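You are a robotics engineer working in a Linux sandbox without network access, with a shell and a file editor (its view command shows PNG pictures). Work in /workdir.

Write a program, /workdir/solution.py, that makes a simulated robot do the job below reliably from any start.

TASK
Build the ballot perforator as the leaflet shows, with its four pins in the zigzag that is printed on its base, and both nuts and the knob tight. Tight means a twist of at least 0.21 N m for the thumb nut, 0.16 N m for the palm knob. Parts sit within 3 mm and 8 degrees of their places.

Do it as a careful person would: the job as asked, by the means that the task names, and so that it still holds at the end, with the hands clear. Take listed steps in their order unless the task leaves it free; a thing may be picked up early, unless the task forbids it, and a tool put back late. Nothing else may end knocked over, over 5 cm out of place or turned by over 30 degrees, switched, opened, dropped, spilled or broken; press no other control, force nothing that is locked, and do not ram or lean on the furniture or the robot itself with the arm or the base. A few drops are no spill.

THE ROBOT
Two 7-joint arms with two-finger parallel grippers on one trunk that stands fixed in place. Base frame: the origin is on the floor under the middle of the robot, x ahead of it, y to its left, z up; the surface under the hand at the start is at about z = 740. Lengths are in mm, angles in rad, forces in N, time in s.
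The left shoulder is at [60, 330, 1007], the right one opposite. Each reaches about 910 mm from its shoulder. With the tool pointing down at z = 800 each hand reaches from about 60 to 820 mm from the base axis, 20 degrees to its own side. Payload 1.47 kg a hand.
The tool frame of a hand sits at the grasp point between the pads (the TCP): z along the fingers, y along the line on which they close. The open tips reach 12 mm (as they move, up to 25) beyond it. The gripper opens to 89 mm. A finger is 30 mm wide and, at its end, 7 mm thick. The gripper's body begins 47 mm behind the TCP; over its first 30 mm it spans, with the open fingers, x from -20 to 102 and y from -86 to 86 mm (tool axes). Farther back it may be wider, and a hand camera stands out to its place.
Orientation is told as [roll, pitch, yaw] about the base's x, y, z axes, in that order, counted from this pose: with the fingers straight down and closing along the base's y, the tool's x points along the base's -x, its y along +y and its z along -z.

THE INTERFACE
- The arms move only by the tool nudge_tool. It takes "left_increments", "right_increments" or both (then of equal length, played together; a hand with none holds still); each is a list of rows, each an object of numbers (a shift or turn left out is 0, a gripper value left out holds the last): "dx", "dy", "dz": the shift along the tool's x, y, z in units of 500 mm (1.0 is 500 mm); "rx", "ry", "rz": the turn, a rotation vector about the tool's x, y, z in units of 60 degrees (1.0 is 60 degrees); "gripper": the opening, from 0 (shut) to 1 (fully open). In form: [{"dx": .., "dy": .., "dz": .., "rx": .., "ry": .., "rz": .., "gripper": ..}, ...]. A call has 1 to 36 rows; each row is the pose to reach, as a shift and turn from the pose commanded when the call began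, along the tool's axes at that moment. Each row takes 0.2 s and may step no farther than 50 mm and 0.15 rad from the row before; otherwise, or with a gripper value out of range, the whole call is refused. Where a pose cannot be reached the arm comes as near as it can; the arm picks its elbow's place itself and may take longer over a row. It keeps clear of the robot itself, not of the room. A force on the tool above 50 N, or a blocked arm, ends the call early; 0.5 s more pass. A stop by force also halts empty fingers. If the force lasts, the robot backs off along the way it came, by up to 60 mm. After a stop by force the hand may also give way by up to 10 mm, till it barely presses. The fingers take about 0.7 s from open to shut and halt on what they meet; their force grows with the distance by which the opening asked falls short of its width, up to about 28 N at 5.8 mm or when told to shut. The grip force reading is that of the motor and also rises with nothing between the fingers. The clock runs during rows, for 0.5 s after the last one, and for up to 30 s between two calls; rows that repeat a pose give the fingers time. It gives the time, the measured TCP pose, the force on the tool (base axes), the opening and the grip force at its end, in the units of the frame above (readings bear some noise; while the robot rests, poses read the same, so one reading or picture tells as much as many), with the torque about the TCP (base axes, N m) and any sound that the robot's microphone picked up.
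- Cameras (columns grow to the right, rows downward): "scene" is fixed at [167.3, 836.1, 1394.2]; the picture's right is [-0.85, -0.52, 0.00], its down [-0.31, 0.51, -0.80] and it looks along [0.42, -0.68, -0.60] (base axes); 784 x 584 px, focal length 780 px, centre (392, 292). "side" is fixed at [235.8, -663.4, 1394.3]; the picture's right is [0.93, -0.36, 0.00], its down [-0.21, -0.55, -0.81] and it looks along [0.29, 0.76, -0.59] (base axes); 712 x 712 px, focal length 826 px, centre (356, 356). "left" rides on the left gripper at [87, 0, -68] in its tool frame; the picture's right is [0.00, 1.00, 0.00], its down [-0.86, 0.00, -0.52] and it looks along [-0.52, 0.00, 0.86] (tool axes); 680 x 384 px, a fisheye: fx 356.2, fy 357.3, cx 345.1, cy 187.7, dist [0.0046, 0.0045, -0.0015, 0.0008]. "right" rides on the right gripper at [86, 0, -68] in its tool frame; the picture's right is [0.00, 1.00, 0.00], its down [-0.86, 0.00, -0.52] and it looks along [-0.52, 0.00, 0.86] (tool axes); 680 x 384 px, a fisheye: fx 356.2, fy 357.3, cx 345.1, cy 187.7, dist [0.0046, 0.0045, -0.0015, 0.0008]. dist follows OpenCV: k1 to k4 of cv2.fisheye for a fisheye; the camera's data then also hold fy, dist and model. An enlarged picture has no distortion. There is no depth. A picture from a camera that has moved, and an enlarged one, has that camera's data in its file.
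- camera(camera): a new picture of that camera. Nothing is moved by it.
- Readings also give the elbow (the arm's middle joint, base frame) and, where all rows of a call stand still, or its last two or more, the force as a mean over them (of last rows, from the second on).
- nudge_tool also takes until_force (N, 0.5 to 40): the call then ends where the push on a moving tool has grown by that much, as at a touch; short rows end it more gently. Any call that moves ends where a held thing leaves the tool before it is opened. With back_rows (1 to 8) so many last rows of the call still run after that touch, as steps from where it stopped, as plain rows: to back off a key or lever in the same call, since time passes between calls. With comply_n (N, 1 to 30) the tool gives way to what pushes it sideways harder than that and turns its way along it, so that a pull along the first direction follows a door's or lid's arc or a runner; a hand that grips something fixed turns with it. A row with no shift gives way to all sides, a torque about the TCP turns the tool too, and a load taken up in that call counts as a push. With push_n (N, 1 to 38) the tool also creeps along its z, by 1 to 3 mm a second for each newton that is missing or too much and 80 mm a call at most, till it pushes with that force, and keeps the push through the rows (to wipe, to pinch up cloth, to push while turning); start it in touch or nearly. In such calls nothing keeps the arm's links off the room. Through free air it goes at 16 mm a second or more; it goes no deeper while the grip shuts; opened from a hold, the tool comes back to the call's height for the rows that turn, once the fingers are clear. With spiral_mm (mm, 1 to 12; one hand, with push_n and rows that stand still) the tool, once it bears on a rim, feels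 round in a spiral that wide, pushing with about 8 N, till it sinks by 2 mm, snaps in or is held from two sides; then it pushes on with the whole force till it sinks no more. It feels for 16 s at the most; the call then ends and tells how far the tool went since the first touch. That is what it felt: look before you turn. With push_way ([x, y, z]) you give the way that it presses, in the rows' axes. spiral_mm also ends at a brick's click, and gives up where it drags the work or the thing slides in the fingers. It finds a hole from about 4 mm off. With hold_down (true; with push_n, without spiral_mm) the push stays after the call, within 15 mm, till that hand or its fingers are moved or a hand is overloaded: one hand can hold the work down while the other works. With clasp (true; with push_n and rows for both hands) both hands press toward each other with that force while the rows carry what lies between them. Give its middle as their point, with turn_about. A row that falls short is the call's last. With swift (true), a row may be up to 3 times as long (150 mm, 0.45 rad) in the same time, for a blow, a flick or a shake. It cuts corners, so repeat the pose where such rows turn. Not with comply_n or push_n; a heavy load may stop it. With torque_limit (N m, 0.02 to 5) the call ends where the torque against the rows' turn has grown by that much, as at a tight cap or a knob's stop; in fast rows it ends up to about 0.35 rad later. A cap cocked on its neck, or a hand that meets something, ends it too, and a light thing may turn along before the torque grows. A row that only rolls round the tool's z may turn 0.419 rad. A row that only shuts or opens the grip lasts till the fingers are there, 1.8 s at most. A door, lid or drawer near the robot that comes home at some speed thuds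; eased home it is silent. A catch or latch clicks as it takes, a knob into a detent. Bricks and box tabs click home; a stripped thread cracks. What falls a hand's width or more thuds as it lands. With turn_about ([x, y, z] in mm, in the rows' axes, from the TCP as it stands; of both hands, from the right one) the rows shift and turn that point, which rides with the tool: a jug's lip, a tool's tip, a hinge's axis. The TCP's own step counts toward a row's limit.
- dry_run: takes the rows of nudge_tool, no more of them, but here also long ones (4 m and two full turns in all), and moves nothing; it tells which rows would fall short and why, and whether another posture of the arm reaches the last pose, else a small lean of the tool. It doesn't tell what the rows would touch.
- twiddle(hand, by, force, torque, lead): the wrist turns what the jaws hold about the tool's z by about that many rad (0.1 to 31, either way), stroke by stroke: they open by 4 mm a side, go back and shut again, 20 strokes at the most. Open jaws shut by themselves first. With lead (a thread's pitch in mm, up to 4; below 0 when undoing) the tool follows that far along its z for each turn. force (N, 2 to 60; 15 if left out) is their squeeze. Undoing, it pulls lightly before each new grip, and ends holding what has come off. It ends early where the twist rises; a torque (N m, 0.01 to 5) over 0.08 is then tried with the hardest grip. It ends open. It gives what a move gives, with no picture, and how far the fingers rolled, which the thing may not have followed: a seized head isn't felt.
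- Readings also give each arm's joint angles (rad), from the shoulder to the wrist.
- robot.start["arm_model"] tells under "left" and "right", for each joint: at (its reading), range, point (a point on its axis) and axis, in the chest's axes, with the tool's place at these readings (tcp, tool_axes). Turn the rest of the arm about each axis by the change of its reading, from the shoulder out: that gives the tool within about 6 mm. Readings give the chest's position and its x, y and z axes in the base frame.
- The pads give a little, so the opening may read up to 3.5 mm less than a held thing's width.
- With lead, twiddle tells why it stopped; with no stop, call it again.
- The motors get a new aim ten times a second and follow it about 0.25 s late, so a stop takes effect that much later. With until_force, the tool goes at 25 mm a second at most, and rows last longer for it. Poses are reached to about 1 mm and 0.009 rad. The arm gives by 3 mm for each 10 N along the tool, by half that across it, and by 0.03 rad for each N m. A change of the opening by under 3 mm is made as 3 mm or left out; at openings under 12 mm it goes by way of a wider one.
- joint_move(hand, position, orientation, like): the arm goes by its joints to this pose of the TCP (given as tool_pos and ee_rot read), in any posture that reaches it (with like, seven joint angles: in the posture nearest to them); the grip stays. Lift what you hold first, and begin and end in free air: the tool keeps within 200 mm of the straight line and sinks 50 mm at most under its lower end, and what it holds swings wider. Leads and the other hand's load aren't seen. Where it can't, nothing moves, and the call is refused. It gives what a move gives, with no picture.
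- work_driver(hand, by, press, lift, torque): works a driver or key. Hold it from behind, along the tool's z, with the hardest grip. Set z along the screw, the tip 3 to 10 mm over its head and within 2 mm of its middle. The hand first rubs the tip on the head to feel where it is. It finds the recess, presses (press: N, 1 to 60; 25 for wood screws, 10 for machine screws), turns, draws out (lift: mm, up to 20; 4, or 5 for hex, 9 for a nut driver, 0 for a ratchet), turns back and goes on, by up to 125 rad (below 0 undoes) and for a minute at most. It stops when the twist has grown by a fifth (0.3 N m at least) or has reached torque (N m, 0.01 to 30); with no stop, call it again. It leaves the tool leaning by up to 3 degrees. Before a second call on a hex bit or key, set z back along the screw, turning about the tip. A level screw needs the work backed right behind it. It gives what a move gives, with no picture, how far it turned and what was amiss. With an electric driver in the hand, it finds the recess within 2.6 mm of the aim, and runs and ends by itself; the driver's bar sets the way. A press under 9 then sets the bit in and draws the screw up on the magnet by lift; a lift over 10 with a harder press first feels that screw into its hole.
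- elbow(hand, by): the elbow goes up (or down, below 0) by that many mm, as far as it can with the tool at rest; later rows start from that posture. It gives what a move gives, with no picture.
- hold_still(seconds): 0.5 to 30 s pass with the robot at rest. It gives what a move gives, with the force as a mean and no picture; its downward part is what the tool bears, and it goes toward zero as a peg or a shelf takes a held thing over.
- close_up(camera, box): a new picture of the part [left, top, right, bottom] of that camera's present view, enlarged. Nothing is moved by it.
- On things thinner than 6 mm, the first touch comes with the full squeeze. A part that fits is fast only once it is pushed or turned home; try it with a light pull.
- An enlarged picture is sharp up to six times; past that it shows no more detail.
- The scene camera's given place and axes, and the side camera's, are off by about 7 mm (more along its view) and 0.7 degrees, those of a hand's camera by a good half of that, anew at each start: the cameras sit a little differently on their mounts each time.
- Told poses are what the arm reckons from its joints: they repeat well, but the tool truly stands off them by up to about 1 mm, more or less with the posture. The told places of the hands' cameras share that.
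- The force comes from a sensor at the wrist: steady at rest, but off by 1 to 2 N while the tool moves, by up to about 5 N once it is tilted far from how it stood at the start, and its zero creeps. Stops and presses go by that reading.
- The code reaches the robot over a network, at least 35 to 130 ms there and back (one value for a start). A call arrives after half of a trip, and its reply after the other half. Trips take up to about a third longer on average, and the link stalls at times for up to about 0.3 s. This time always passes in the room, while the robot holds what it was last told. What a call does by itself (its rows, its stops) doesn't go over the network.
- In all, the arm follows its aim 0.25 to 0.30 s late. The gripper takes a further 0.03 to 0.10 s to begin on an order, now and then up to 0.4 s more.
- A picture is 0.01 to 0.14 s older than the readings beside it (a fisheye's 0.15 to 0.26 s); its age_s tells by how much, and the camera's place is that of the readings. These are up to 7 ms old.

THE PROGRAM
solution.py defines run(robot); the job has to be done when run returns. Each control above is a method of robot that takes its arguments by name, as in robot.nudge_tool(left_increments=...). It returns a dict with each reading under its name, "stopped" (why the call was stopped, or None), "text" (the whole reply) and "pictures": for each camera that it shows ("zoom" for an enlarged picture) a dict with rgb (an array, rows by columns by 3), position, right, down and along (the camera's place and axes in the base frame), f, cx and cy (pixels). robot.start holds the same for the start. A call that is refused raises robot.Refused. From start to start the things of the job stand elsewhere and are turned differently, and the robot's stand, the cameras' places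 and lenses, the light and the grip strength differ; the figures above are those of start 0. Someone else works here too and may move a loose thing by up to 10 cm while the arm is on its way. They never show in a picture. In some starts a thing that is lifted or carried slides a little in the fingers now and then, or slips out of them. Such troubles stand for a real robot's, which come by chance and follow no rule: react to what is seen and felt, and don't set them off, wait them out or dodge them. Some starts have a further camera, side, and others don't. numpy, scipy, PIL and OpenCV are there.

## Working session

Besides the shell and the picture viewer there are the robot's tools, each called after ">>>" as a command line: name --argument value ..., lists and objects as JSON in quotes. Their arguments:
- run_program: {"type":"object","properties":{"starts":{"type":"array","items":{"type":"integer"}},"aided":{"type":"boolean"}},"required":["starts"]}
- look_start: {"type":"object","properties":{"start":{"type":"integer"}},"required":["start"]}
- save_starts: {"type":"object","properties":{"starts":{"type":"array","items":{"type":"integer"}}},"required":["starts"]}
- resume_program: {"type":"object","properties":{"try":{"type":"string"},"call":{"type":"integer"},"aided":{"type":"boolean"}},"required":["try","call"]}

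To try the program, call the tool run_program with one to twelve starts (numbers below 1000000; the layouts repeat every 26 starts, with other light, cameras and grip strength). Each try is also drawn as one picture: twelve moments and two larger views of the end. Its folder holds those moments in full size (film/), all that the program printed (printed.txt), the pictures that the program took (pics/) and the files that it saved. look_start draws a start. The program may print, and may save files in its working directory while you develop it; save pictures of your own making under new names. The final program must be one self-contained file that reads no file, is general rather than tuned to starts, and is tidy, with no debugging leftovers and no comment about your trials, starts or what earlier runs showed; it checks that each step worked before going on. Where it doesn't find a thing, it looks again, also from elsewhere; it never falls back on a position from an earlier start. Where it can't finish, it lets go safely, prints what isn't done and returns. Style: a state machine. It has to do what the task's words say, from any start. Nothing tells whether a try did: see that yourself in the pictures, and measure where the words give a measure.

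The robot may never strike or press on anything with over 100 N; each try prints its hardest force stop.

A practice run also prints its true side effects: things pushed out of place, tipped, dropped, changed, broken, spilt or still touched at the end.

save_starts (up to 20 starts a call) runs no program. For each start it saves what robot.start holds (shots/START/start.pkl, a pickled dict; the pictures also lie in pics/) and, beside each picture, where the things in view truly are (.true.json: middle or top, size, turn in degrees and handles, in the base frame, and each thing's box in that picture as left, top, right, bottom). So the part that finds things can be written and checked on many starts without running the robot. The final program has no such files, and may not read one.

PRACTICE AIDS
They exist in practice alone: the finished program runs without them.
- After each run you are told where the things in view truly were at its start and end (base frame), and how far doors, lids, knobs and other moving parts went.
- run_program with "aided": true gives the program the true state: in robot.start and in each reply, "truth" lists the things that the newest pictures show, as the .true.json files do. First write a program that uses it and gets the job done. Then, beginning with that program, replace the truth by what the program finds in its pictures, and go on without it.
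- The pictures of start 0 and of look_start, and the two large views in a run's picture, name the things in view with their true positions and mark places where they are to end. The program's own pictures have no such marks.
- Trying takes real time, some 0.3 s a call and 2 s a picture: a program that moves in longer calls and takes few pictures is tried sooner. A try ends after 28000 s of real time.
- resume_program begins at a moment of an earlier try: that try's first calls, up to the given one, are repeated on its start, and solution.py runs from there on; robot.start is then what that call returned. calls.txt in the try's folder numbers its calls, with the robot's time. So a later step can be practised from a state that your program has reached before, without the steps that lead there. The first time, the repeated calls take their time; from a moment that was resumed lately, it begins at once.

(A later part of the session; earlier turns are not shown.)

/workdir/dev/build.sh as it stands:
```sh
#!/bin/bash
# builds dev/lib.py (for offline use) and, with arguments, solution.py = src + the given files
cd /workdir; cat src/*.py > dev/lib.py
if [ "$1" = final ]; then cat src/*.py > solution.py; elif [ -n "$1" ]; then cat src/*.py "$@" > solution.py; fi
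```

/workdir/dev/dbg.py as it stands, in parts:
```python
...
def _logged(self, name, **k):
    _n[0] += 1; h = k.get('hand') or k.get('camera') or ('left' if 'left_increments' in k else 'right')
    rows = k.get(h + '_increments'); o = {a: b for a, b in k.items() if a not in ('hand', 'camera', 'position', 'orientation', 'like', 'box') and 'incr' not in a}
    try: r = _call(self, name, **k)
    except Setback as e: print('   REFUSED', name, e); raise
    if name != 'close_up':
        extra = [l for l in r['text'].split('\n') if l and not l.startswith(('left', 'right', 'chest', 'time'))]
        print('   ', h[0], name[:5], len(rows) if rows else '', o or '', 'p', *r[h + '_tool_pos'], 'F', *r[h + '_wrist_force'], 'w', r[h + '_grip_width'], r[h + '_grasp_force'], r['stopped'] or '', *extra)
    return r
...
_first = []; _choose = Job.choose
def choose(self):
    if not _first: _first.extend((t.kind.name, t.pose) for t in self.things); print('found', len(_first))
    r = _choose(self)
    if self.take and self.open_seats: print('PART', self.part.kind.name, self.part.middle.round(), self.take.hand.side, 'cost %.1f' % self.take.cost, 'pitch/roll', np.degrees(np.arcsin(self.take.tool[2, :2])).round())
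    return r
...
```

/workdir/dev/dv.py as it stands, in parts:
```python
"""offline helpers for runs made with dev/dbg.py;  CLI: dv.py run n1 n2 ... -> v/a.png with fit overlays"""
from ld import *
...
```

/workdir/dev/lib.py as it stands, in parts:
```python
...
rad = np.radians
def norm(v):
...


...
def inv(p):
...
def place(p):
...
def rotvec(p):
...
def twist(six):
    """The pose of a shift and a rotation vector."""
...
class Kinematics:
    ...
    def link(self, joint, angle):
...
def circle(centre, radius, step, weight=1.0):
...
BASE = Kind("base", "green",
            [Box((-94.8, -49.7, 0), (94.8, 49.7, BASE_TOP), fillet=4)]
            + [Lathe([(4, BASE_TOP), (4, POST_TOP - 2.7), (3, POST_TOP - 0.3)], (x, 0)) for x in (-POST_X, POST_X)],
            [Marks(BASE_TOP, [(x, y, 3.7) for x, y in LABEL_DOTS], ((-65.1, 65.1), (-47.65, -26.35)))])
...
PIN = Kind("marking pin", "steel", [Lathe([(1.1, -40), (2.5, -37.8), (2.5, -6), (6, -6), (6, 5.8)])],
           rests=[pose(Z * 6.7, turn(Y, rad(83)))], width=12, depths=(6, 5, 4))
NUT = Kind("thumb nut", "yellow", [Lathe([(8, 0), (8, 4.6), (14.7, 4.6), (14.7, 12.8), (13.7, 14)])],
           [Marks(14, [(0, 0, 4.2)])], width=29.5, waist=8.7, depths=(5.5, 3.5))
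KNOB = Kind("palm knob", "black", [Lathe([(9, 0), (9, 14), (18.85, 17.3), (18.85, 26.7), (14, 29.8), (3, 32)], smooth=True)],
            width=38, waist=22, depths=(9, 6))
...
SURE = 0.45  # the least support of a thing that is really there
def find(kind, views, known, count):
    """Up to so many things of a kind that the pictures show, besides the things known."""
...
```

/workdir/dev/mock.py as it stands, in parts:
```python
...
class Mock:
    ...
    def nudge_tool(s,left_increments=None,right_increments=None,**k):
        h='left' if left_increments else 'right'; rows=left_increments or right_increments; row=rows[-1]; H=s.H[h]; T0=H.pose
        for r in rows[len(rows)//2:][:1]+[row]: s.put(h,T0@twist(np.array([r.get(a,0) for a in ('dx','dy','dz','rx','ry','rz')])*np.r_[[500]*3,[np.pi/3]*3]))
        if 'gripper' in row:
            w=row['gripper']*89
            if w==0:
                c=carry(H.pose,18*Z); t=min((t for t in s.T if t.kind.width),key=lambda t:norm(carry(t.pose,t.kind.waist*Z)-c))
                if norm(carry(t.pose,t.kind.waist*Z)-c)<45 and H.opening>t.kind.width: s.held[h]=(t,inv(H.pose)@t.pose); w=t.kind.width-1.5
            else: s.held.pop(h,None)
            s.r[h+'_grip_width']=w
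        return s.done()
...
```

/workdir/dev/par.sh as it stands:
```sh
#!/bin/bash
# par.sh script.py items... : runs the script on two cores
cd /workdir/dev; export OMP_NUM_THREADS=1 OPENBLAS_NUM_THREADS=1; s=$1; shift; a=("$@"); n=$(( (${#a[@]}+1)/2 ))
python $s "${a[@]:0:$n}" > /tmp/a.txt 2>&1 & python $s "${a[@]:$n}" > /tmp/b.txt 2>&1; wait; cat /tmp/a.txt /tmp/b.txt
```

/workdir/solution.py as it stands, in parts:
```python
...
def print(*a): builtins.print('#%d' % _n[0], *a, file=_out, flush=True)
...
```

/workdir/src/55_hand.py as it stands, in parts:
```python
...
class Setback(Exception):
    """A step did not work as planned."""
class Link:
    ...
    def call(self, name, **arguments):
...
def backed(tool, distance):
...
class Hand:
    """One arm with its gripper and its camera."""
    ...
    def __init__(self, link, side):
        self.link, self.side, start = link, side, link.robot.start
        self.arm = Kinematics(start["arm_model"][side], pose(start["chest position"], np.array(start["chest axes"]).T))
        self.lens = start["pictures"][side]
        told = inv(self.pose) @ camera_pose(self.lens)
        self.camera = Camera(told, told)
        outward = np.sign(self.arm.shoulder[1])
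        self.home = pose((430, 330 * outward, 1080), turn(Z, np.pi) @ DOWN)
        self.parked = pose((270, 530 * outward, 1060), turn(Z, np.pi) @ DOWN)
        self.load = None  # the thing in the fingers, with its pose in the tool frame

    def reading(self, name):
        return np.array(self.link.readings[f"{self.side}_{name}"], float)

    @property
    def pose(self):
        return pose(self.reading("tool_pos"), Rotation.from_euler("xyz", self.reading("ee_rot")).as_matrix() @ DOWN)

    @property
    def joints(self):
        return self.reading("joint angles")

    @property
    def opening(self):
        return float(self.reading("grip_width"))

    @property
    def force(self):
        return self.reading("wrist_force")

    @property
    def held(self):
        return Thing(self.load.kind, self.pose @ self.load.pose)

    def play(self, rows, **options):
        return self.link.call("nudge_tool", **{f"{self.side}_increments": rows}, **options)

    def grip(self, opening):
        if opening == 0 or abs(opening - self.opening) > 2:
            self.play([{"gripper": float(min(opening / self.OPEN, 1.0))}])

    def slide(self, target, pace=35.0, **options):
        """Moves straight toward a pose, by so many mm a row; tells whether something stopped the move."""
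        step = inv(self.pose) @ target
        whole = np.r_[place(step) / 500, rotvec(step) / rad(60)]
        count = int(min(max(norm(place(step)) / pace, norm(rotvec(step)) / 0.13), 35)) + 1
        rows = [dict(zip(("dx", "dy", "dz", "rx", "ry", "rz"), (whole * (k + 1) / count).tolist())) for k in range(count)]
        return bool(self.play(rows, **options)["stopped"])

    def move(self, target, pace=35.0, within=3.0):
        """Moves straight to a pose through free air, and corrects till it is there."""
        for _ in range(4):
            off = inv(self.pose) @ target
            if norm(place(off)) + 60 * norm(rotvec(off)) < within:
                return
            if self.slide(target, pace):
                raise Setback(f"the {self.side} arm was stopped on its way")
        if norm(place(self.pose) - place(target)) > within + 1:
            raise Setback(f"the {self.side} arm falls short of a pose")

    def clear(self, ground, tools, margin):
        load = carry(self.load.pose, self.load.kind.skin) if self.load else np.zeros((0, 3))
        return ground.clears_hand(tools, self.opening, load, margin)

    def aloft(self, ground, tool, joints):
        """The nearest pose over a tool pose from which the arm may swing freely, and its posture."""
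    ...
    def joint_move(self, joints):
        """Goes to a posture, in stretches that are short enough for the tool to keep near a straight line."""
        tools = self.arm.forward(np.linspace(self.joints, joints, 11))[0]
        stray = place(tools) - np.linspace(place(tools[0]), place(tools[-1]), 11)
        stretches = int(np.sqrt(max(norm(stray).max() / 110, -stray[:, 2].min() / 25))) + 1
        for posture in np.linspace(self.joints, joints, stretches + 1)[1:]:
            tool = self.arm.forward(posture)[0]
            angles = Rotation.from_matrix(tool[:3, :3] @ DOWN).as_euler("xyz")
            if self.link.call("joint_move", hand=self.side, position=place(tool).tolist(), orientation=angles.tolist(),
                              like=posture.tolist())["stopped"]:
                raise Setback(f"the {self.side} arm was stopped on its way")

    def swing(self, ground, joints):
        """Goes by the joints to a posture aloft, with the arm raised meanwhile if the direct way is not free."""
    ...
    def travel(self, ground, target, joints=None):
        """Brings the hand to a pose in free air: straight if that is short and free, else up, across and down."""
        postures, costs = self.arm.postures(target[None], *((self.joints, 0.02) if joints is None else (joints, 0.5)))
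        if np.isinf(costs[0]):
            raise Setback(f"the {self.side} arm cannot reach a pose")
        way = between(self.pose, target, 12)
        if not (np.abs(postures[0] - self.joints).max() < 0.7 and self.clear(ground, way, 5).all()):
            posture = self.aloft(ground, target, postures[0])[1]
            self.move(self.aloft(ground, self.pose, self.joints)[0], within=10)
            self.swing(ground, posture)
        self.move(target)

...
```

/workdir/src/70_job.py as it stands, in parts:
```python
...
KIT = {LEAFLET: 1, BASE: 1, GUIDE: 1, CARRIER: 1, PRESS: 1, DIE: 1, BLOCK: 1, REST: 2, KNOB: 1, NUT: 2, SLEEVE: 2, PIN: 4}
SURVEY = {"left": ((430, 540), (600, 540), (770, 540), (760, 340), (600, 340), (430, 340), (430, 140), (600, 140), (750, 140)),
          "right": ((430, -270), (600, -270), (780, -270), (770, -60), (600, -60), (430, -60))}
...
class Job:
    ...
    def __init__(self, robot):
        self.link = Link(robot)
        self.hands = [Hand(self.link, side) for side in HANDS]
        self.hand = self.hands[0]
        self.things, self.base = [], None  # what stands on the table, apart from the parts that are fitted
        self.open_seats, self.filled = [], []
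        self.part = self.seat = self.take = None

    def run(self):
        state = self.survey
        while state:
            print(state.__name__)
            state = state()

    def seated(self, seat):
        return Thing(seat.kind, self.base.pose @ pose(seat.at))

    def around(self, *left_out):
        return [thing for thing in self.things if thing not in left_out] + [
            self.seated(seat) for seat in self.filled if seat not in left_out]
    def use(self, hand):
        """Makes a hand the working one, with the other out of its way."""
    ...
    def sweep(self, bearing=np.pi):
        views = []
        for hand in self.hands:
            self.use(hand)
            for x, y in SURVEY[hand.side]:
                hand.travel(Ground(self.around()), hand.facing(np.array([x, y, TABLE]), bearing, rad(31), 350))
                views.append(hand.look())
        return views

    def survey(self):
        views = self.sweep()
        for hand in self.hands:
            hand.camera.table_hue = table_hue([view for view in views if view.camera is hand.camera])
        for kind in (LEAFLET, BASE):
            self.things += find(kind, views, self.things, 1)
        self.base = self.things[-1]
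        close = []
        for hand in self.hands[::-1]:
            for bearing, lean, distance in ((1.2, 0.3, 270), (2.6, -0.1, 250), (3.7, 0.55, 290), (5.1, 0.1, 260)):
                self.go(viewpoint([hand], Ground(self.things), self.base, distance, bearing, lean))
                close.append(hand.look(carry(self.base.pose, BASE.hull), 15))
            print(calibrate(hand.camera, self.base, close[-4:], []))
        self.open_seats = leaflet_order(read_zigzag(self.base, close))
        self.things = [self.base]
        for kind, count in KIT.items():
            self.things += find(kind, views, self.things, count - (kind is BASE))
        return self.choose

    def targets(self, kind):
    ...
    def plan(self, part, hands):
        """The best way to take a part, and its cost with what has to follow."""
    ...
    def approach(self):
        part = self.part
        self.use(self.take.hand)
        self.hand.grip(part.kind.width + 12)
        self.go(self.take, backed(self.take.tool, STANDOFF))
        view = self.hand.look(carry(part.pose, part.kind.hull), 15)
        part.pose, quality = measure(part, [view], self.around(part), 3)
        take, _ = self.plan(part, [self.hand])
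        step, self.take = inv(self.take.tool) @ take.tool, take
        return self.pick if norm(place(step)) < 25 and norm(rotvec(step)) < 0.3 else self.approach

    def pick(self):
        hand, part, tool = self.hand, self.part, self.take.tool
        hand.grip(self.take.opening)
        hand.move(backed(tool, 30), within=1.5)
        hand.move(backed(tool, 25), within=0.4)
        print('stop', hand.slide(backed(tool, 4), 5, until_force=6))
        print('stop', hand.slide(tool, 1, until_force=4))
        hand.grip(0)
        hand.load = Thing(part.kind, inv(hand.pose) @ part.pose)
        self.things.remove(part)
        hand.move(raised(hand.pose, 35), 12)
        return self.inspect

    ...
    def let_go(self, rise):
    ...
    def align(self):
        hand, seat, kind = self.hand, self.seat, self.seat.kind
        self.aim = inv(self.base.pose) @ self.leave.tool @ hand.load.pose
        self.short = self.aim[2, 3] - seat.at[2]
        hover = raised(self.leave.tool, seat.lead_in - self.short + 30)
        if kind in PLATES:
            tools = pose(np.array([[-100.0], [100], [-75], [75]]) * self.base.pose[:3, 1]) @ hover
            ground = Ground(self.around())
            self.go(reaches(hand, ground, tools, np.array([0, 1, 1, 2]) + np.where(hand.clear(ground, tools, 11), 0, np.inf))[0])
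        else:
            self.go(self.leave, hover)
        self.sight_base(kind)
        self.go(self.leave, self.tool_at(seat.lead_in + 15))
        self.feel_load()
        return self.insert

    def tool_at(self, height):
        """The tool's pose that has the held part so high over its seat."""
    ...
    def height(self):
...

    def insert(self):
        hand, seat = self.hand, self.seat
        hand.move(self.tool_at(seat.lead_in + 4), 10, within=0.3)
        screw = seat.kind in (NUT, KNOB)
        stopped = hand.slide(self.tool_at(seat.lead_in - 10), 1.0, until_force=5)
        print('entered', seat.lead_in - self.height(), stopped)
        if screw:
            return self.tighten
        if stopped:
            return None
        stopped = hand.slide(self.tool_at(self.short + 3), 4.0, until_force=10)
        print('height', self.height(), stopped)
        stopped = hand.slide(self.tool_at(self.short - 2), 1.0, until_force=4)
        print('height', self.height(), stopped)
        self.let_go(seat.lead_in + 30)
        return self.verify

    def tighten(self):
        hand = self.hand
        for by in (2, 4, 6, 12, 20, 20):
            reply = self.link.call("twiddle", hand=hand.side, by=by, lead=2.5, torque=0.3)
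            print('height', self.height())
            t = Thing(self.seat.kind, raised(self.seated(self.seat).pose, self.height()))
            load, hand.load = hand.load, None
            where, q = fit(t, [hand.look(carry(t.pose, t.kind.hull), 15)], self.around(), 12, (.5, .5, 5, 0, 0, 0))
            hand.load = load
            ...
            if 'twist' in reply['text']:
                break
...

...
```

```bash
cd /workdir; grep -n "\[0\." runs/010_start0/log.txt | grep -v fit | head -3; sed -n '/choose/,$p' runs/010_start0/log.txt | cut -c1-260 | head -75
```

```text
25:#42 [0.22 0.22 0.19 0.33]
32:#52 [0.42 0.21 0.38 0.35]
#52 choose
#52 found 18
#52 PART die plate [464. 421. 752.] left cost 0.4 pitch/roll [ 2. 13.]
#52 approach
#53     l nudge 1  p 614.1 184.9 954.1 F 0.1 -0.3 -0.6 w 64.0 0.1 
#54     l joint   p 446.1 423.6 924.4 F -0.5 0.2 0.3 w 64.0 0.1 
#55     l nudge 3  p 446.8 422.0 823.6 F -0.1 0.4 -0.2 w 64.0 0.0 
#56   fit die plate q 0.79 [ 0.06 -0.21  0.59] [-0.64  0.02  0.01]
#56 pick
#57     l nudge 1  p 453.4 429.2 802.1 F -0.5 0.1 -0.1 w 64.0 0.1 
#58     l nudge 1  p 452.7 427.7 800.4 F -0.5 0.2 -0.1 w 64.0 0.1 
#59     l nudge 1  p 455.6 428.0 796.4 F -0.6 0.1 -0.1 w 64.0 0.0 
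#60     l nudge 1  p 454.2 428.4 795.4 F -0.5 0.2 0.0 w 64.0 0.2 
#61     l nudge 1  p 454.4 427.3 796.4 F -0.6 0.2 -0.4 w 64.0 0.0 
#62     l nudge 1  p 454.8 429.2 796.1 F -0.6 0.2 -0.1 w 64.0 0.0 
#63     l nudge 5 {'until_force': 6} p 460.0 426.8 775.3 F -0.5 0.3 -0.2 w 64.0 0.1 
#63 stop False
#64     l nudge 4 {'until_force': 4} p 460.7 427.5 772.0 F -0.7 0.2 -0.2 w 64.0 0.1 
#64 stop False
#65     l nudge 1  p 460.7 427.6 772.1 F -1.0 0.2 -0.2 w 52.1 27.8 
#66     l nudge 3  p 460.3 427.2 806.8 F -0.6 0.2 -4.9 w 52.1 27.2 
#66 inspect
#67   fit die plate q 0.76 [-0.12  0.04  0.06] [ 0.12  0.21 -0.09]
#67 align
#68     l nudge 4  p 460.0 428.1 926.6 F -0.7 0.1 -4.7 w 52.1 27.9 
#69     l joint   p 524.1 170.6 918.6 F -0.1 0.0 -4.6 w 52.1 28.1 
#70     l nudge 1  p 523.1 169.7 898.9 F -0.4 0.3 -4.2 w 52.1 27.6 
#71   fit base q 0.72 [ 0.35 -0.17  0.28] [0.02 0.04 0.01]
#72     l nudge 3  p 623.8 174.3 883.7 F 0.1 0.2 -4.5 w 52.1 28.0 
#73   fit die plate q 0.81 [-0.    0.01 -0.02] [ 0.01 -0.03 -0.01]
#73 insert
#74     l nudge 2  p 623.8 174.3 873.6 F -0.2 0.3 -4.6 w 52.1 28.5 
#75     l nudge 1  p 624.2 173.4 873.0 F -0.2 0.3 -4.6 w 52.1 27.5 
#76     l nudge 1  p 623.9 174.4 873.5 F 0.1 0.1 -4.7 w 52.1 28.0 
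#77     l nudge 1  p 623.1 173.0 872.7 F -0.2 0.5 -4.7 w 52.1 27.9 
#78     l nudge 14 {'until_force': 5} p 624.0 174.3 859.2 F 0.0 0.4 -4.6 w 52.1 28.3 
#78 entered 9.848962320760393 False
#79     l nudge 19 {'until_force': 10} p 624.5 174.3 842.9 F 0.0 0.3 -2.4 w 52.1 27.8 stopped in row 7 (left hand): the force on the tool changed by as much as was asked; the commanded pose now lies on the row's line, as far along as the tool got stopped in ro
#79 height 58.87107969739179 True
#80     l nudge 36 {'until_force': 4} p 624.4 174.1 842.9 F 0.6 0.5 -2.5 w 52.1 27.6 stopped in row 4 (left hand): the force on the tool changed by as much as was asked; the commanded pose now lies on the row's line, as far along as the tool got stopped in row
#80 height 58.825036740172436 True
#81     l nudge 1  p 624.4 174.1 843.1 F -0.2 0.2 0.0 w 60.8 0.1 
#82     l nudge 6  p 623.4 174.4 957.7 F -0.1 0.4 -0.7 w 60.8 0.0 
#82 verify
#83   fit die plate q 0.25 [-5.66  0.29  2.53] [-0.14  0.01 -0.44]
#83 choose
#83 PART guide plate [688. 343. 752.] left cost 0.1 pitch/roll [-5.  1.]
#83 approach
#84     l nudge 1  p 623.7 174.2 958.0 F -0.1 0.2 -0.1 w 64.0 0.2 
#85     l joint   p 694.3 342.1 923.8 F 0.2 0.0 -0.4 w 64.0 0.0 
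#86     l nudge 3  p 695.0 342.5 825.8 F -0.3 0.2 0.2 w 64.0 0.0 
#87   fit guide plate q 0.84 [-0.91 -0.57  0.34] [-0.2   0.47  0.07]
#87 pick
#88     l nudge 1  p 693.2 342.0 801.8 F 0.3 0.2 0.9 w 64.0 0.1 
#89     l nudge 1  p 691.4 343.7 797.5 F -0.2 0.2 0.3 w 64.0 0.1 
#90     l nudge 1  p 692.5 341.9 799.6 F -0.4 -0.1 -0.3 w 64.0 0.0 
#91     l nudge 1  p 692.4 343.3 795.5 F 0.0 0.1 -0.1 w 64.0 0.1 
#92     l nudge 1  p 692.6 342.9 794.6 F -0.3 0.1 0.1 w 64.0 0.0 
#93     l nudge 1  p 691.6 342.1 795.5 F -0.3 0.4 -0.2 w 64.0 0.1 
#94     l nudge 1  p 693.0 342.9 794.9 F -0.1 0.3 0.3 w 64.0 0.1 
#95     l nudge 5 {'until_force': 6} p 689.7 343.3 773.4 F -0.2 0.1 0.2 w 64.0 0.1 
#95 stop False
#96     l nudge 4 {'until_force': 4} p 690.6 342.3 770.1 F 0.2 0.3 0.1 w 64.0 0.1 
#96 stop False
#97     l nudge 1  p 690.5 342.7 770.4 F -0.1 -0.1 1.1 w 52.1 27.7 
#98     l nudge 3  p 690.2 342.4 805.0 F -0.2 0.1 -1.8 w 52.1 27.8 
#98 inspect
#99   fit guide plate q 0.87 [-0.43  0.53  0.81] [-0.62  0.28  0.06]
#99 align
#100     l nudge 4  p 690.1 342.2 925.1 F 0.5 -0.1 -1.7 w 52.1 27.9 
#101     l joint   p 524.1 162.9 920.2 F -0.4 0.1 -1.7 w 52.1 28.0 
#102     l nudge 1  p 525.0 162.1 900.5 F -0.4 0.1 0.2 w 41.6 0.1 
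#103   fit base q 0.57 [-1.03  0.11 -0.81] [-0.03  0.02  0.16]
#104     l nudge 3  p 528.5 162.5 899.0 F 0.2 0.2 -0.2 w 0.0 22.3 stopped in row 1 (left hand): the held thing left the tool; the commanded pose is now the measured one stopped in row 1 (left hand): the held thing left the tool; the commanded pose is now the m
#104 Traceback (most recent call last):
```

```bash
cd /workdir; cat > dev/raw.py <<'EOF'
import numpy as np, pickle, time
out=open('log.txt','w')
def P(*a): print(*a,file=out,flush=True)
def show(r,tag='',h='left'):
    P(tag,'t',r['time'],'p',*r[h+'_tool_pos'],'r',*r[h+'_ee_rot'],'F',*r[h+'_wrist_force'],'T',*r[h+'_torque'],'w',r[h+'_grip_width'],r[h+'_grasp_force'],*[l[:230] for l in r['text'].split('\n') if l and not l.startswith(('left','right','chest','time'))]); return r
def go(robot,d,n=1,h='left',**k):
    return robot.nudge_tool(**{h+'_increments':[dict(zip(('dx','dy','dz'),(np.array(d,float)/500*(i+1)/n).tolist())) for i in range(n)]},**k)
EOF
cat dev/raw.py - > solution.py <<'EOF'
def run(robot):
    P(list(robot.start))
    show(go(robot,[0,0,12],4),'free')
    for i in range(7): show(go(robot,[0,0,2],2),'2mm')
    for i in range(5): show(go(robot,[0,0,9],3),'9mm')
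    for i in range(3): show(go(robot,[0,0,0],8,push_n=20),'push')
    show(robot.nudge_tool(left_increments=[{'gripper':.7}]),'open')
    show(go(robot,[0,0,-150],5),'up')
    D=[]
    for name,d,n,k in (('0',0,1,{}),('0.05',.05,1,{}),('0.3',.3,1,{}),('1',1,1,{}),('3x3',3,3,{}),('3u',3,3,dict(until_force=5)),('30',30,2,{})):
        for i in range(10):
            s=-1 if name!='30' or i%2 else 1
            r=go(robot,[0,0,s*d],n,**k); D.append((name,s*d,r['left_tool_pos'],r['left_ee_rot']))
    pickle.dump(D,open('d.pkl','wb'))
EOF
```

```text
(no output)
```

>>> resume_program --try "010_start0" --call 78

```text
start 0: the program ran to its end; ended at 231 s after 88 calls; force stops 0; side effects: none; picture: runs/011_start0/film.png
truly, at the start (base frame, mm): perforator base middle [625.0, 168.0, 792.0], turned -88.0 degrees; die plate middle [465.0, 421.0, 753.0], turned 75.0 degrees; guide plate middle [689.0, 344.0, 751.0], turned 170.0 degrees; pin plate middle [459.0, -66.0, 744.0], turned -91.0 degrees; press plate middle [668.0, -157.0, 762.0], turned 83.0 degrees; marking pin middle [524.0, 60.0, 745.0], turned -33.0 degrees; marking pin middle [488.0, 134.0, 745.0], turned -59.0 degrees; marking pin middle [444.0, 215.0, 745.0], turned -90.0 degrees; marking pin middle [638.0, -291.0, 745.0], turned -136.0 degrees; buffer sleeve middle [503.0, 186.0, 750.0], turned -67.0 degrees; buffer sleeve middle [725.0, 503.0, 750.0], turned 179.0 degrees; thumb nut middle [750.0, 15.0, 747.0], turned 88.0 degrees; thumb nut middle [716.0, -38.0, 747.0], turned 148.0 degrees; palm knob middle [782.0, -123.0, 756.0], turned -147.0 degrees; plate rest middle [600.0, -97.0, 746.0], turned -92.0 degrees; plate rest middle [551.0, 401.0, 746.0], turned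 -97.0 degrees
truly, at the end (base frame, mm): perforator base middle [624.0, 168.0, 792.0], turned -88.0 degrees; die plate middle [624.0, 169.0, 764.0], turned 92.0 degrees; guide plate middle [689.0, 344.0, 751.0], turned 170.0 degrees; pin plate middle [459.0, -66.0, 744.0], turned -91.0 degrees; press plate middle [668.0, -157.0, 762.0], turned 83.0 degrees; marking pin middle [524.0, 60.0, 745.0], turned -33.0 degrees; marking pin middle [488.0, 134.0, 745.0], turned -59.0 degrees; marking pin middle [444.0, 215.0, 745.0], turned -90.0 degrees; marking pin middle [638.0, -291.0, 745.0], turned -136.0 degrees; buffer sleeve middle [503.0, 186.0, 750.0], turned -67.0 degrees; buffer sleeve middle [725.0, 503.0, 750.0], turned 179.0 degrees; thumb nut middle [750.0, 15.0, 747.0], turned 88.0 degrees; thumb nut middle [716.0, -38.0, 747.0], turned 148.0 degrees; palm knob middle [782.0, -123.0, 756.0], turned -147.0 degrees; pin block middle [730.0, 140.0, 755.0], turned -90.0 degrees; plate rest middle [551.0, 401.0, 746.0], turned -97.0 degrees
```

```bash
cd /workdir; cat runs/011_start0/log.txt | cut -c1-330; python - <<'EOF'
import pickle,numpy as np
np.set_printoptions(precision=1,suppress=True,linewidth=200)
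D=pickle.load(open('runs/011_start0/d.pkl','rb')); P=np.array([d[2] for d in D]); R=np.array([d[3] for d in D]); P[:,2]+=np.cumsum([d[1] for d in D]); P-=P.mean(0); R-=R.mean(0)
for k in range(7):
    s=slice(10*k,10*k+10); print(D[10*k][0],'x',P[s,0],'y',P[s,1],'z',P[s,2],'rot sd mrad',R[s].std(0)*1000)
print(np.abs(R).max(0)*1000, norm:=np.linalg.norm(P,axis=1).max())
EOF
```

```text
['stopped', 'text', 'time', 'left_tool_pos', 'left_ee_rot', 'left_wrist_force', 'left_torque', 'left_grip_width', 'left_grasp_force', 'left_joint angles', 'left_elbow', 'right_tool_pos', 'right_ee_rot', 'right_wrist_force', 'right_torque', 'right_grip_width', 'right_grasp_force', 'right_joint angles', 'right_elbow', "left joints
free t 142.7 p 624.5 174.1 848.7 r -0.004 -0.002 -1.525 F -0.9 0.1 -1.9 T -0.1 0.02 -0.06 w 52.1 28.3
2mm t 143.7 p 624.5 174.1 846.2 r -0.004 -0.003 -1.524 F -0.9 0.7 -1.1 T -0.22 0.03 -0.04 w 52.1 27.9
2mm t 144.7 p 624.1 174.1 844.4 r -0.004 -0.003 -1.524 F -0.3 0.7 -1.2 T -0.21 -0.01 -0.01 w 52.1 28.3
2mm t 145.7 p 624.6 174.2 842.9 r -0.003 -0.002 -1.525 F -0.9 1.3 1.6 T -0.19 0.09 -0.05 w 52.1 27.9
2mm t 146.7 p 624.5 174.2 842.9 r -0.003 -0.002 -1.525 F -1.7 1.4 3.7 T -0.16 0.09 -0.05 w 52.1 27.4
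2mm t 147.6 p 624.5 174.2 842.9 r -0.003 -0.002 -1.525 F -3.3 2.0 6.9 T -0.15 0.15 -0.05 w 52.1 28.4
2mm t 148.6 p 624.6 174.2 842.9 r -0.003 -0.002 -1.525 F -5.1 2.4 10.1 T -0.12 0.2 -0.05 w 52.1 27.5
2mm t 149.6 p 624.6 174.2 842.9 r -0.003 0.0 -1.525 F -6.7 2.8 13.3 T -0.06 0.27 -0.07 w 52.1 28.2
9mm t 150.8 p 623.8 172.9 827.9 r -0.003 0.01 -1.529 F -3.1 -0.6 6.4 T 0.19 0.02 0.12 w 52.1 27.7
9mm t 151.9 p 623.7 173.0 826.9 r 0.0 0.01 -1.527 F -10.1 1.0 18.1 T 0.15 0.12 0.05 w 52.1 28.0
9mm t 153.1 p 623.7 172.1 816.0 r 0.002 0.01 -1.527 F -7.3 -0.8 15.0 T 0.19 -0.01 0.08 w 51.7 27.0
9mm t 154.3 p 623.9 171.5 806.5 r 0.005 0.011 -1.527 F -6.9 -0.3 14.4 T 0.08 -0.06 0.05 w 51.1 26.5
9mm t 155.5 p 623.6 172.0 792.6 r -0.007 0.01 -1.529 F 0.8 -2.3 2.4 T 0.01 0.21 -0.01 w 54.0 23.3
push t 157.6 p 624.3 173.8 766.5 r 0.0 0.0 -1.527 F -7.9 -0.2 17.0 T 0.28 0.08 0.04 w 51.7 15.3
push t 159.8 p 624.9 174.0 764.6 r 0.002 0.002 -1.527 F -5.6 0.0 13.2 T -0.27 0.01 -0.1 w 54.0 14.6
push t 162.0 p 625.4 174.0 764.3 r -0.003 0.004 -1.527 F -6.2 1.1 16.1 T -0.1 -0.03 -0.04 w 54.3 13.5
open t 164.9 p 626.1 174.3 769.8 r 0.01 0.001 -1.529 F 0.1 0.0 2.4 T -0.06 -0.3 0.01 w 63.3 7.6
up t 166.0 p 624.0 174.1 830.9 r -0.005 0.007 -1.529 F 0.3 -0.1 0.5 T 0.02 0.02 0.01 w 62.3 0.0 stopped in row 3 (left hand): the held thing left the tool; the commanded pose is now the measured one
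0 x [0. 0. 0. 0. 0. 0. 0. 0. 0. 0.] y [0.1 0.1 0.2 0.1 0.1 0.1 0.1 0.1 0.1 0.2] z [-0.  -0.1 -0.  -0.  -0.  -0.  -0.  -0.1 -0.1 -0.1] rot sd mrad [0. 0. 0.]
0.05 x [ 0.   0.   0.   0.   0.   0.   0.   0.   0.  -0.1] y [0.1 0.1 0.2 0.1 0.1 0.2 0.1 0.1 0.2 0. ] z [-0.2 -0.2 -0.3 -0.3 -0.4 -0.3 -0.4 -0.4 -0.5  0.5] rot sd mrad [0. 0. 0.]
0.3 x [-0.2 -0.2 -0.2  0.  -0.1 -0.1  0.   0.  -0.1  0. ] y [0.1 0.  0.  0.2 0.2 0.2 0.1 0.1 0.1 0.1] z [-0.  -0.3 -0.6  0.4 -0.1 -0.4  0.4 -0.  -0.4  0.7] rot sd mrad [0. 0. 0.]
1 x [ 0.  -0.1 -0.1 -0.1  0.  -0.1 -0.1 -0.3 -0.2 -0.1] y [0.2 0.2 0.2 0.2 0.2 0.2 0.1 0.3 0.3 0.4] z [-0.4 -0.3  0.7  0.4 -0.7  0.4  0.4  0.4 -0.3 -0.3] rot sd mrad [0.3 0.  0. ]
3x3 x [ 0.   0.  -0.3 -0.5 -0.1 -0.3 -0.1  0.2  0.3 -0.2] y [ 0.7  0.4  0.  -0.2  0.   0.2  0.  -1.  -0.2 -0.3] z [-0.  -0.   0.2 -0.1  0.6 -0.1  0.3 -0.2  0.2  0.6] rot sd mrad [0. 0. 0.]
3u x [-0.1 -0.3 -0.3 -0.4  0.2  0.   0.1  0.3  0.2  0. ] y [ 0.  -0.3 -0.3 -0.4 -0.1 -0.2 -0.4 -0.1 -0.3 -0.1] z [ 0.3  0.9 -0.  -0.3  0.2  0.2  0.2  0.5  0.5 -0.6] rot sd mrad [0. 0. 0.]
30 x [ 0.5 -0.4  0.   0.2  0.  -0.1  0.6  0.   0.1  0.3] y [-0.2 -0.7 -0.2 -0.6 -0.3 -0.4 -0.6 -0.3 -0.5 -0.3] z [-0.  -0.5  0.2  0.2 -0.  -0.3  0.5 -0.2  0.2 -0.2] rot sd mrad [0.5 0.  0. ]
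[0.9 0.  0. ] 1.0352829150939955
```

```bash
cd /workdir
python - <<'EOF'
p='src/55_hand.py'; s=open(p).read()
i=s.index("    def play("); j=s.index("    def clear(")
s=s[:i]+'''    @property
    def holding(self):
        return self.load is not None and abs(self.opening - self.load.kind.width) < 4 and self.reading("grasp_force") > 8

    def play(self, rows, **options):
        return self.link.call("nudge_tool", **{f"{self.side}_increments": rows}, **options)["stopped"]

    def grip(self, opening):
        if opening == 0 or abs(opening - self.opening) > 2:
            self.play([{"gripper": float(min(opening / self.OPEN, 1.0))}])

    def slide(self, target, pace=35.0, rest=0, **options):
        """Moves straight toward a pose, by so many mm a row, and rests for some rows; tells whether it was stopped."""
        start, step = self.aim, inv(self.aim) @ target
        whole = np.r_[place(step), rotvec(step)]
        count = int(min(max(norm(whole[:3]) / pace, norm(whole[3:]) / 0.13), 35 - rest)) + 1
        shares = np.minimum(np.arange(1, count + rest + 1) / count, 1)
        rows = shares[:, None] * whole / np.repeat([500, rad(60)], 3)
        stopped = self.play([dict(zip(("dx", "dy", "dz", "rx", "ry", "rz"), row)) for row in rows.tolist()], **options)
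        self.aim = target
        if stopped:
            got = place(inv(start) @ self.pose) @ whole[:3] / (whole[:3] @ whole[:3] + 1e-9)
            self.aim = start @ twist(np.clip(got, 0, 1) * whole) if "line" in stopped else self.pose
        if self.load and not self.holding:
            raise Setback(f"the {self.load.kind.name} has left the fingers")
        return bool(stopped)

    def move(self, target, pace=35.0, rest=0):
        """Moves straight to a pose through free air."""
        for _ in range(2):
            if self.slide(target, pace, rest):
                raise Setback(f"the {self.side} arm was stopped on its way")
            if norm(place(self.pose) - place(target)) < 3:
                return
            self.aim = self.pose
        raise Setback(f"the {self.side} arm falls short of a pose")

'''+s[j:]
s=s.replace('''        self.load = None  #''','''        self.aim = self.pose  # the pose last commanded, which the measured one scatters about
        self.load = None  #''')
s=s.replace('''            if self.link.call("joint_move", hand=self.side, position=place(tool).tolist(), orientation=angles.tolist(),
                              like=posture.tolist())["stopped"]:
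                raise''','''            stopped = self.link.call("joint_move", hand=self.side, position=place(tool).tolist(),
                                     orientation=angles.tolist(), like=posture.tolist())["stopped"]
            self.aim = self.pose if stopped else tool
            if stopped:
                raise''')
s=s.replace('''            self.move(self.aloft(ground, self.pose, self.joints)[0], within=10)
            self.swing(ground, posture)
        self.move(target)''','''            self.go_on(self.aloft(ground, self.aim, self.joints)[0])
            self.swing(ground, posture)
        self.go_on(target)

    def go_on(self, target):
        step = inv(self.aim) @ target
        if norm(place(step)) > 1 or norm(rotvec(step)) > 0.01:
            self.move(target)''')
open(p,'w').write(s)

p='src/70_job.py'; s=open(p).read()
s=s.replace('''            state = state()
''','''            try:
                state = state()
            except Setback as setback:
                print(f"Setback: {setback}.")
                self.setbacks += 1
                state = self.recover if self.setbacks < 6 else None
''')
s=s.replace("        self.part = self.seat = self.take = None\n","        self.part = self.seat = self.take = None\n        self.setbacks = 0\n")
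s=s.replace('''        self.things = [self.base]
        for kind, count in KIT.items():
            self.things += find(kind, views, self.things, count - (kind is BASE))
        return self.choose
''','''        self.take_stock(views)
        return self.choose

    def take_stock(self, views):
        self.things = [self.base]
        for kind, count in KIT.items():
            count -= sum(thing.kind is kind for thing in self.around())
            if count:
                self.things += find(kind, views, self.around(), count)

    def search(self):
        self.take_stock(self.sweep())
        return self.choose

    def recover(self):
        hand = self.hand
        if hand.holding:
            return self.inspect
        hand.load = None
        return self.search
''')
s=s.replace('''            self.use(hand)
            for x, y in SURVEY''','''            self.use(hand)
            hand.grip(hand.OPEN)
            for x, y in SURVEY''')
s=s.replace('''        hand.move(backed(tool, 30), within=1.5)
        hand.move(backed(tool, 25), within=0.4)
''','''        hand.move(backed(tool, 28))
''')
s=s.replace('''        take, _ = self.plan(part, [self.hand])
''','''        take, _ = self.plan(part, [self.hand])
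        if quality < SURE or not take:
            raise Setback(f"the {part.kind.name} is not where it was")
''')
s=s.replace("self.aim","self.goal")
i=s.index("    def insert("); j=s.index("    def tighten(")
s=s[:i]+'''    def feel_through(self, level, rings):
        """Lowers the held part a little below a level; where it bears on a rim, shifts it about till it sinks."""
        hand, goal = self.hand, self.goal
        if hand.slide(self.tool_at(level + 2), 3, rest=3, until_force=6):
            return False
        free = hand.force[2]
        shifts = [np.zeros(3)] + [point for ring in range(rings) for point in circle(0, 0.7 * (ring + 1), 0.8)[:, :3]]
        for shift in shifts:
            self.goal = pose(shift) @ goal
            hand.slide(self.tool_at(level - 3), 1.5, rest=3)
            print('probe', shift[:2], 'push %.1f' % (hand.force[2] - free), 'depth %.1f' % (level - self.height()))
            if hand.force[2] - free < 1.2 and self.height() < level - 1.8:
                return True
        self.goal = goal
        return False

    def insert(self):
        hand, seat = self.hand, self.seat
        if seat.kind in (NUT, KNOB):
            hand.move(self.tool_at(seat.lead_in + 3), 10)
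            stopped = hand.slide(self.tool_at(seat.lead_in - 10), 1.0, until_force=5)
            print('entered', seat.lead_in - self.height(), stopped)
            return self.tighten
        levels = [seat.lead_in - 1.5] if seat.kind is PIN else [seat.lead_in - 1, 86 - seat.at[2]]
        for level in levels:
            if not self.feel_through(level, 3):
                hand.slide(self.tool_at(seat.lead_in + 15), 5)
                raise Setback(f"the {seat.kind.name} does not go in")
        stopped = hand.slide(self.tool_at(self.short + 2), 4.0, until_force=5)
        print('height', self.height(), stopped)
        if not self.short:
            stopped = hand.slide(self.tool_at(-2), 1.0, until_force=4)
            print('height', self.height(), stopped)
        self.let_go(seat.lead_in + 30)
        return self.verify

'''+s[j:]
open(p,'w').write(s)

p='dev/dbg.py'; s=open(p).read()
s=s.replace("r['stopped'] or '', *extra)","*[l.replace('the force on the tool changed by as much as was asked; the commanded pose now lies on the row\\'s line, as far along as the tool got', 'FORCE') for l in extra])")
s+='''_move = Hand.move
def _move2(self, *a, **k):
    _move(self, *a, **k); _res.append(place(self.pose) - place(self.aim))
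    if len(_res) % 20 == 0: print('residual sd', np.std(_res, 0), np.abs(_res).max(0))
Hand.move = _move2; _res = []
'''
s=s.replace("if not _first: _first.extend((t.kind.name, t.pose) for t in self.things); print('found', len(_first))","if not _first: _first.extend((t.kind.name, t.pose) for t in self.things)\n    if len(self.around()) != 18: print('FOUND ONLY', len(self.around()))")
open(p,'w').write(s)
p='dev/mock.py'; s=open(p).read()
s=s.replace("s.r[h+'_grip_width']=w","s.r[h+'_grip_width']=w; s.r[h+'_grasp_force']=28*(h in s.held)")
open(p,'w').write(s)
EOF
dev/build.sh dev/dbg.py; cd dev; python mock.py 11 | tail -n +2
```

```text
11 filled 13 calls 423 45s relays 2  
```

>>> run_program --starts '[11,0]'

```text
start 11: the program ran to its end; ended at 472 s after 285 calls; force stops 0; side effects: pf pin1 is still touched; picture: runs/012_start11/film.png
truly, at the start (base frame, mm): perforator base middle [495.0, 205.0, 792.0], turned -85.0 degrees; die plate middle [610.0, 568.0, 756.0], turned 46.0 degrees; guide plate middle [535.0, 408.0, 752.0], turned -14.0 degrees; pin plate middle [725.0, -214.0, 744.0], turned -16.0 degrees; press plate middle [461.0, 6.0, 750.0], turned -12.0 degrees; marking pin middle [653.0, 96.0, 745.0], turned 66.0 degrees; marking pin middle [603.0, 250.0, 745.0], turned -2.0 degrees; marking pin middle [591.0, 131.0, 745.0], turned 27.0 degrees; marking pin middle [755.0, 465.0, 745.0], turned 121.0 degrees; buffer sleeve middle [668.0, 212.0, 750.0], turned 62.0 degrees; buffer sleeve middle [749.0, 406.0, 750.0], turned 15.0 degrees; thumb nut middle [703.0, -13.0, 747.0], turned 59.0 degrees; thumb nut middle [811.0, -58.0, 747.0], turned -29.0 degrees; palm knob middle [779.0, 46.0, 756.0], turned -68.0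 degrees; plate rest middle [592.0, 497.0, 746.0], turned -127.0 degrees; plate rest middle [588.0, -28.0, 746.0], turned -93.0 degrees
truly, at the end (base frame, mm): perforator base middle [495.0, 205.0, 792.0], turned -85.0 degrees; die plate middle [495.0, 204.0, 764.0], turned -85.0 degrees; guide plate middle [495.0, 204.0, 773.0], turned -85.0 degrees; pin plate middle [495.0, 205.0, 802.0], turned 95.0 degrees; press plate middle [461.0, 6.0, 750.0], turned -12.0 degrees; marking pin middle [653.0, 96.0, 745.0], turned 66.0 degrees; marking pin middle [535.0, 114.0, 909.0], turned 88.0 degrees; marking pin middle [591.0, 131.0, 745.0], turned 27.0 degrees; marking pin middle [755.0, 465.0, 745.0], turned 121.0 degrees; buffer sleeve middle [502.0, 142.0, 788.0], turned 68.0 degrees; buffer sleeve middle [490.0, 266.0, 788.0], turned 50.0 degrees; thumb nut middle [703.0, -13.0, 747.0], turned 59.0 degrees; thumb nut middle [811.0, -58.0, 747.0], turned -29.0 degrees; palm knob middle [779.0, 46.0, 756.0], turned -68.0 degrees; plate rest middle [588.0, -28.0, 746.0], turned -93.0 degrees; pin block middle [730.0, 240.0, 755.0], turned -90.0 degrees
filled 5 real 635 cpu 77

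start 0: the program ran to its end; ended at 1512 s after 704 calls; force stops 0; side effects: none; picture: runs/012_start0/film.png
truly, at the start (base frame, mm): perforator base middle [625.0, 168.0, 792.0], turned -88.0 degrees; die plate middle [465.0, 421.0, 753.0], turned 75.0 degrees; guide plate middle [689.0, 344.0, 751.0], turned 170.0 degrees; pin plate middle [459.0, -66.0, 744.0], turned -91.0 degrees; press plate middle [668.0, -157.0, 762.0], turned 83.0 degrees; marking pin middle [524.0, 60.0, 745.0], turned -33.0 degrees; marking pin middle [488.0, 134.0, 745.0], turned -59.0 degrees; marking pin middle [444.0, 215.0, 745.0], turned -90.0 degrees; marking pin middle [638.0, -291.0, 745.0], turned -136.0 degrees; buffer sleeve middle [503.0, 186.0, 750.0], turned -67.0 degrees; buffer sleeve middle [725.0, 503.0, 750.0], turned 179.0 degrees; thumb nut middle [750.0, 15.0, 747.0], turned 88.0 degrees; thumb nut middle [716.0, -38.0, 747.0], turned 148.0 degrees; palm knob middle [782.0, -123.0, 756.0], turned -147.0 degrees; plate rest middle [600.0, -97.0, 746.0], turned -92.0 degrees; plate rest middle [551.0, 401.0, 746.0], turned -97.0 degrees
truly, at the end (base frame, mm): perforator base middle [625.0, 168.0, 792.0], turned -88.0 degrees; die plate middle [625.0, 168.0, 764.0], turned 92.0 degrees; guide plate middle [624.0, 168.0, 773.0], turned 92.0 degrees; pin plate middle [625.0, 167.0, 802.0], turned -87.0 degrees; press plate middle [625.0, 168.0, 828.0], turned 92.0 degrees; marking pin middle [610.0, 177.0, 795.0], turned 45.0 degrees; marking pin middle [639.0, 157.0, 795.0], turned 77.0 degrees; marking pin middle [612.0, 133.0, 795.0], turned 103.0 degrees; marking pin middle [637.0, 201.0, 795.0], turned 111.0 degrees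; buffer sleeve middle [622.0, 229.0, 788.0], turned -61.0 degrees; thumb nut middle [622.0, 230.0, 842.0], turned -85.0 degrees; thumb nut middle [683.0, 47.0, 755.0], turned 158.0 degrees; palm knob middle [625.0, 168.0, 847.0], turned 134.0 degrees; plate rest middle [551.0, 401.0, 746.0], turned -98.0 degrees
filled 13 real 2199 cpu 150
```

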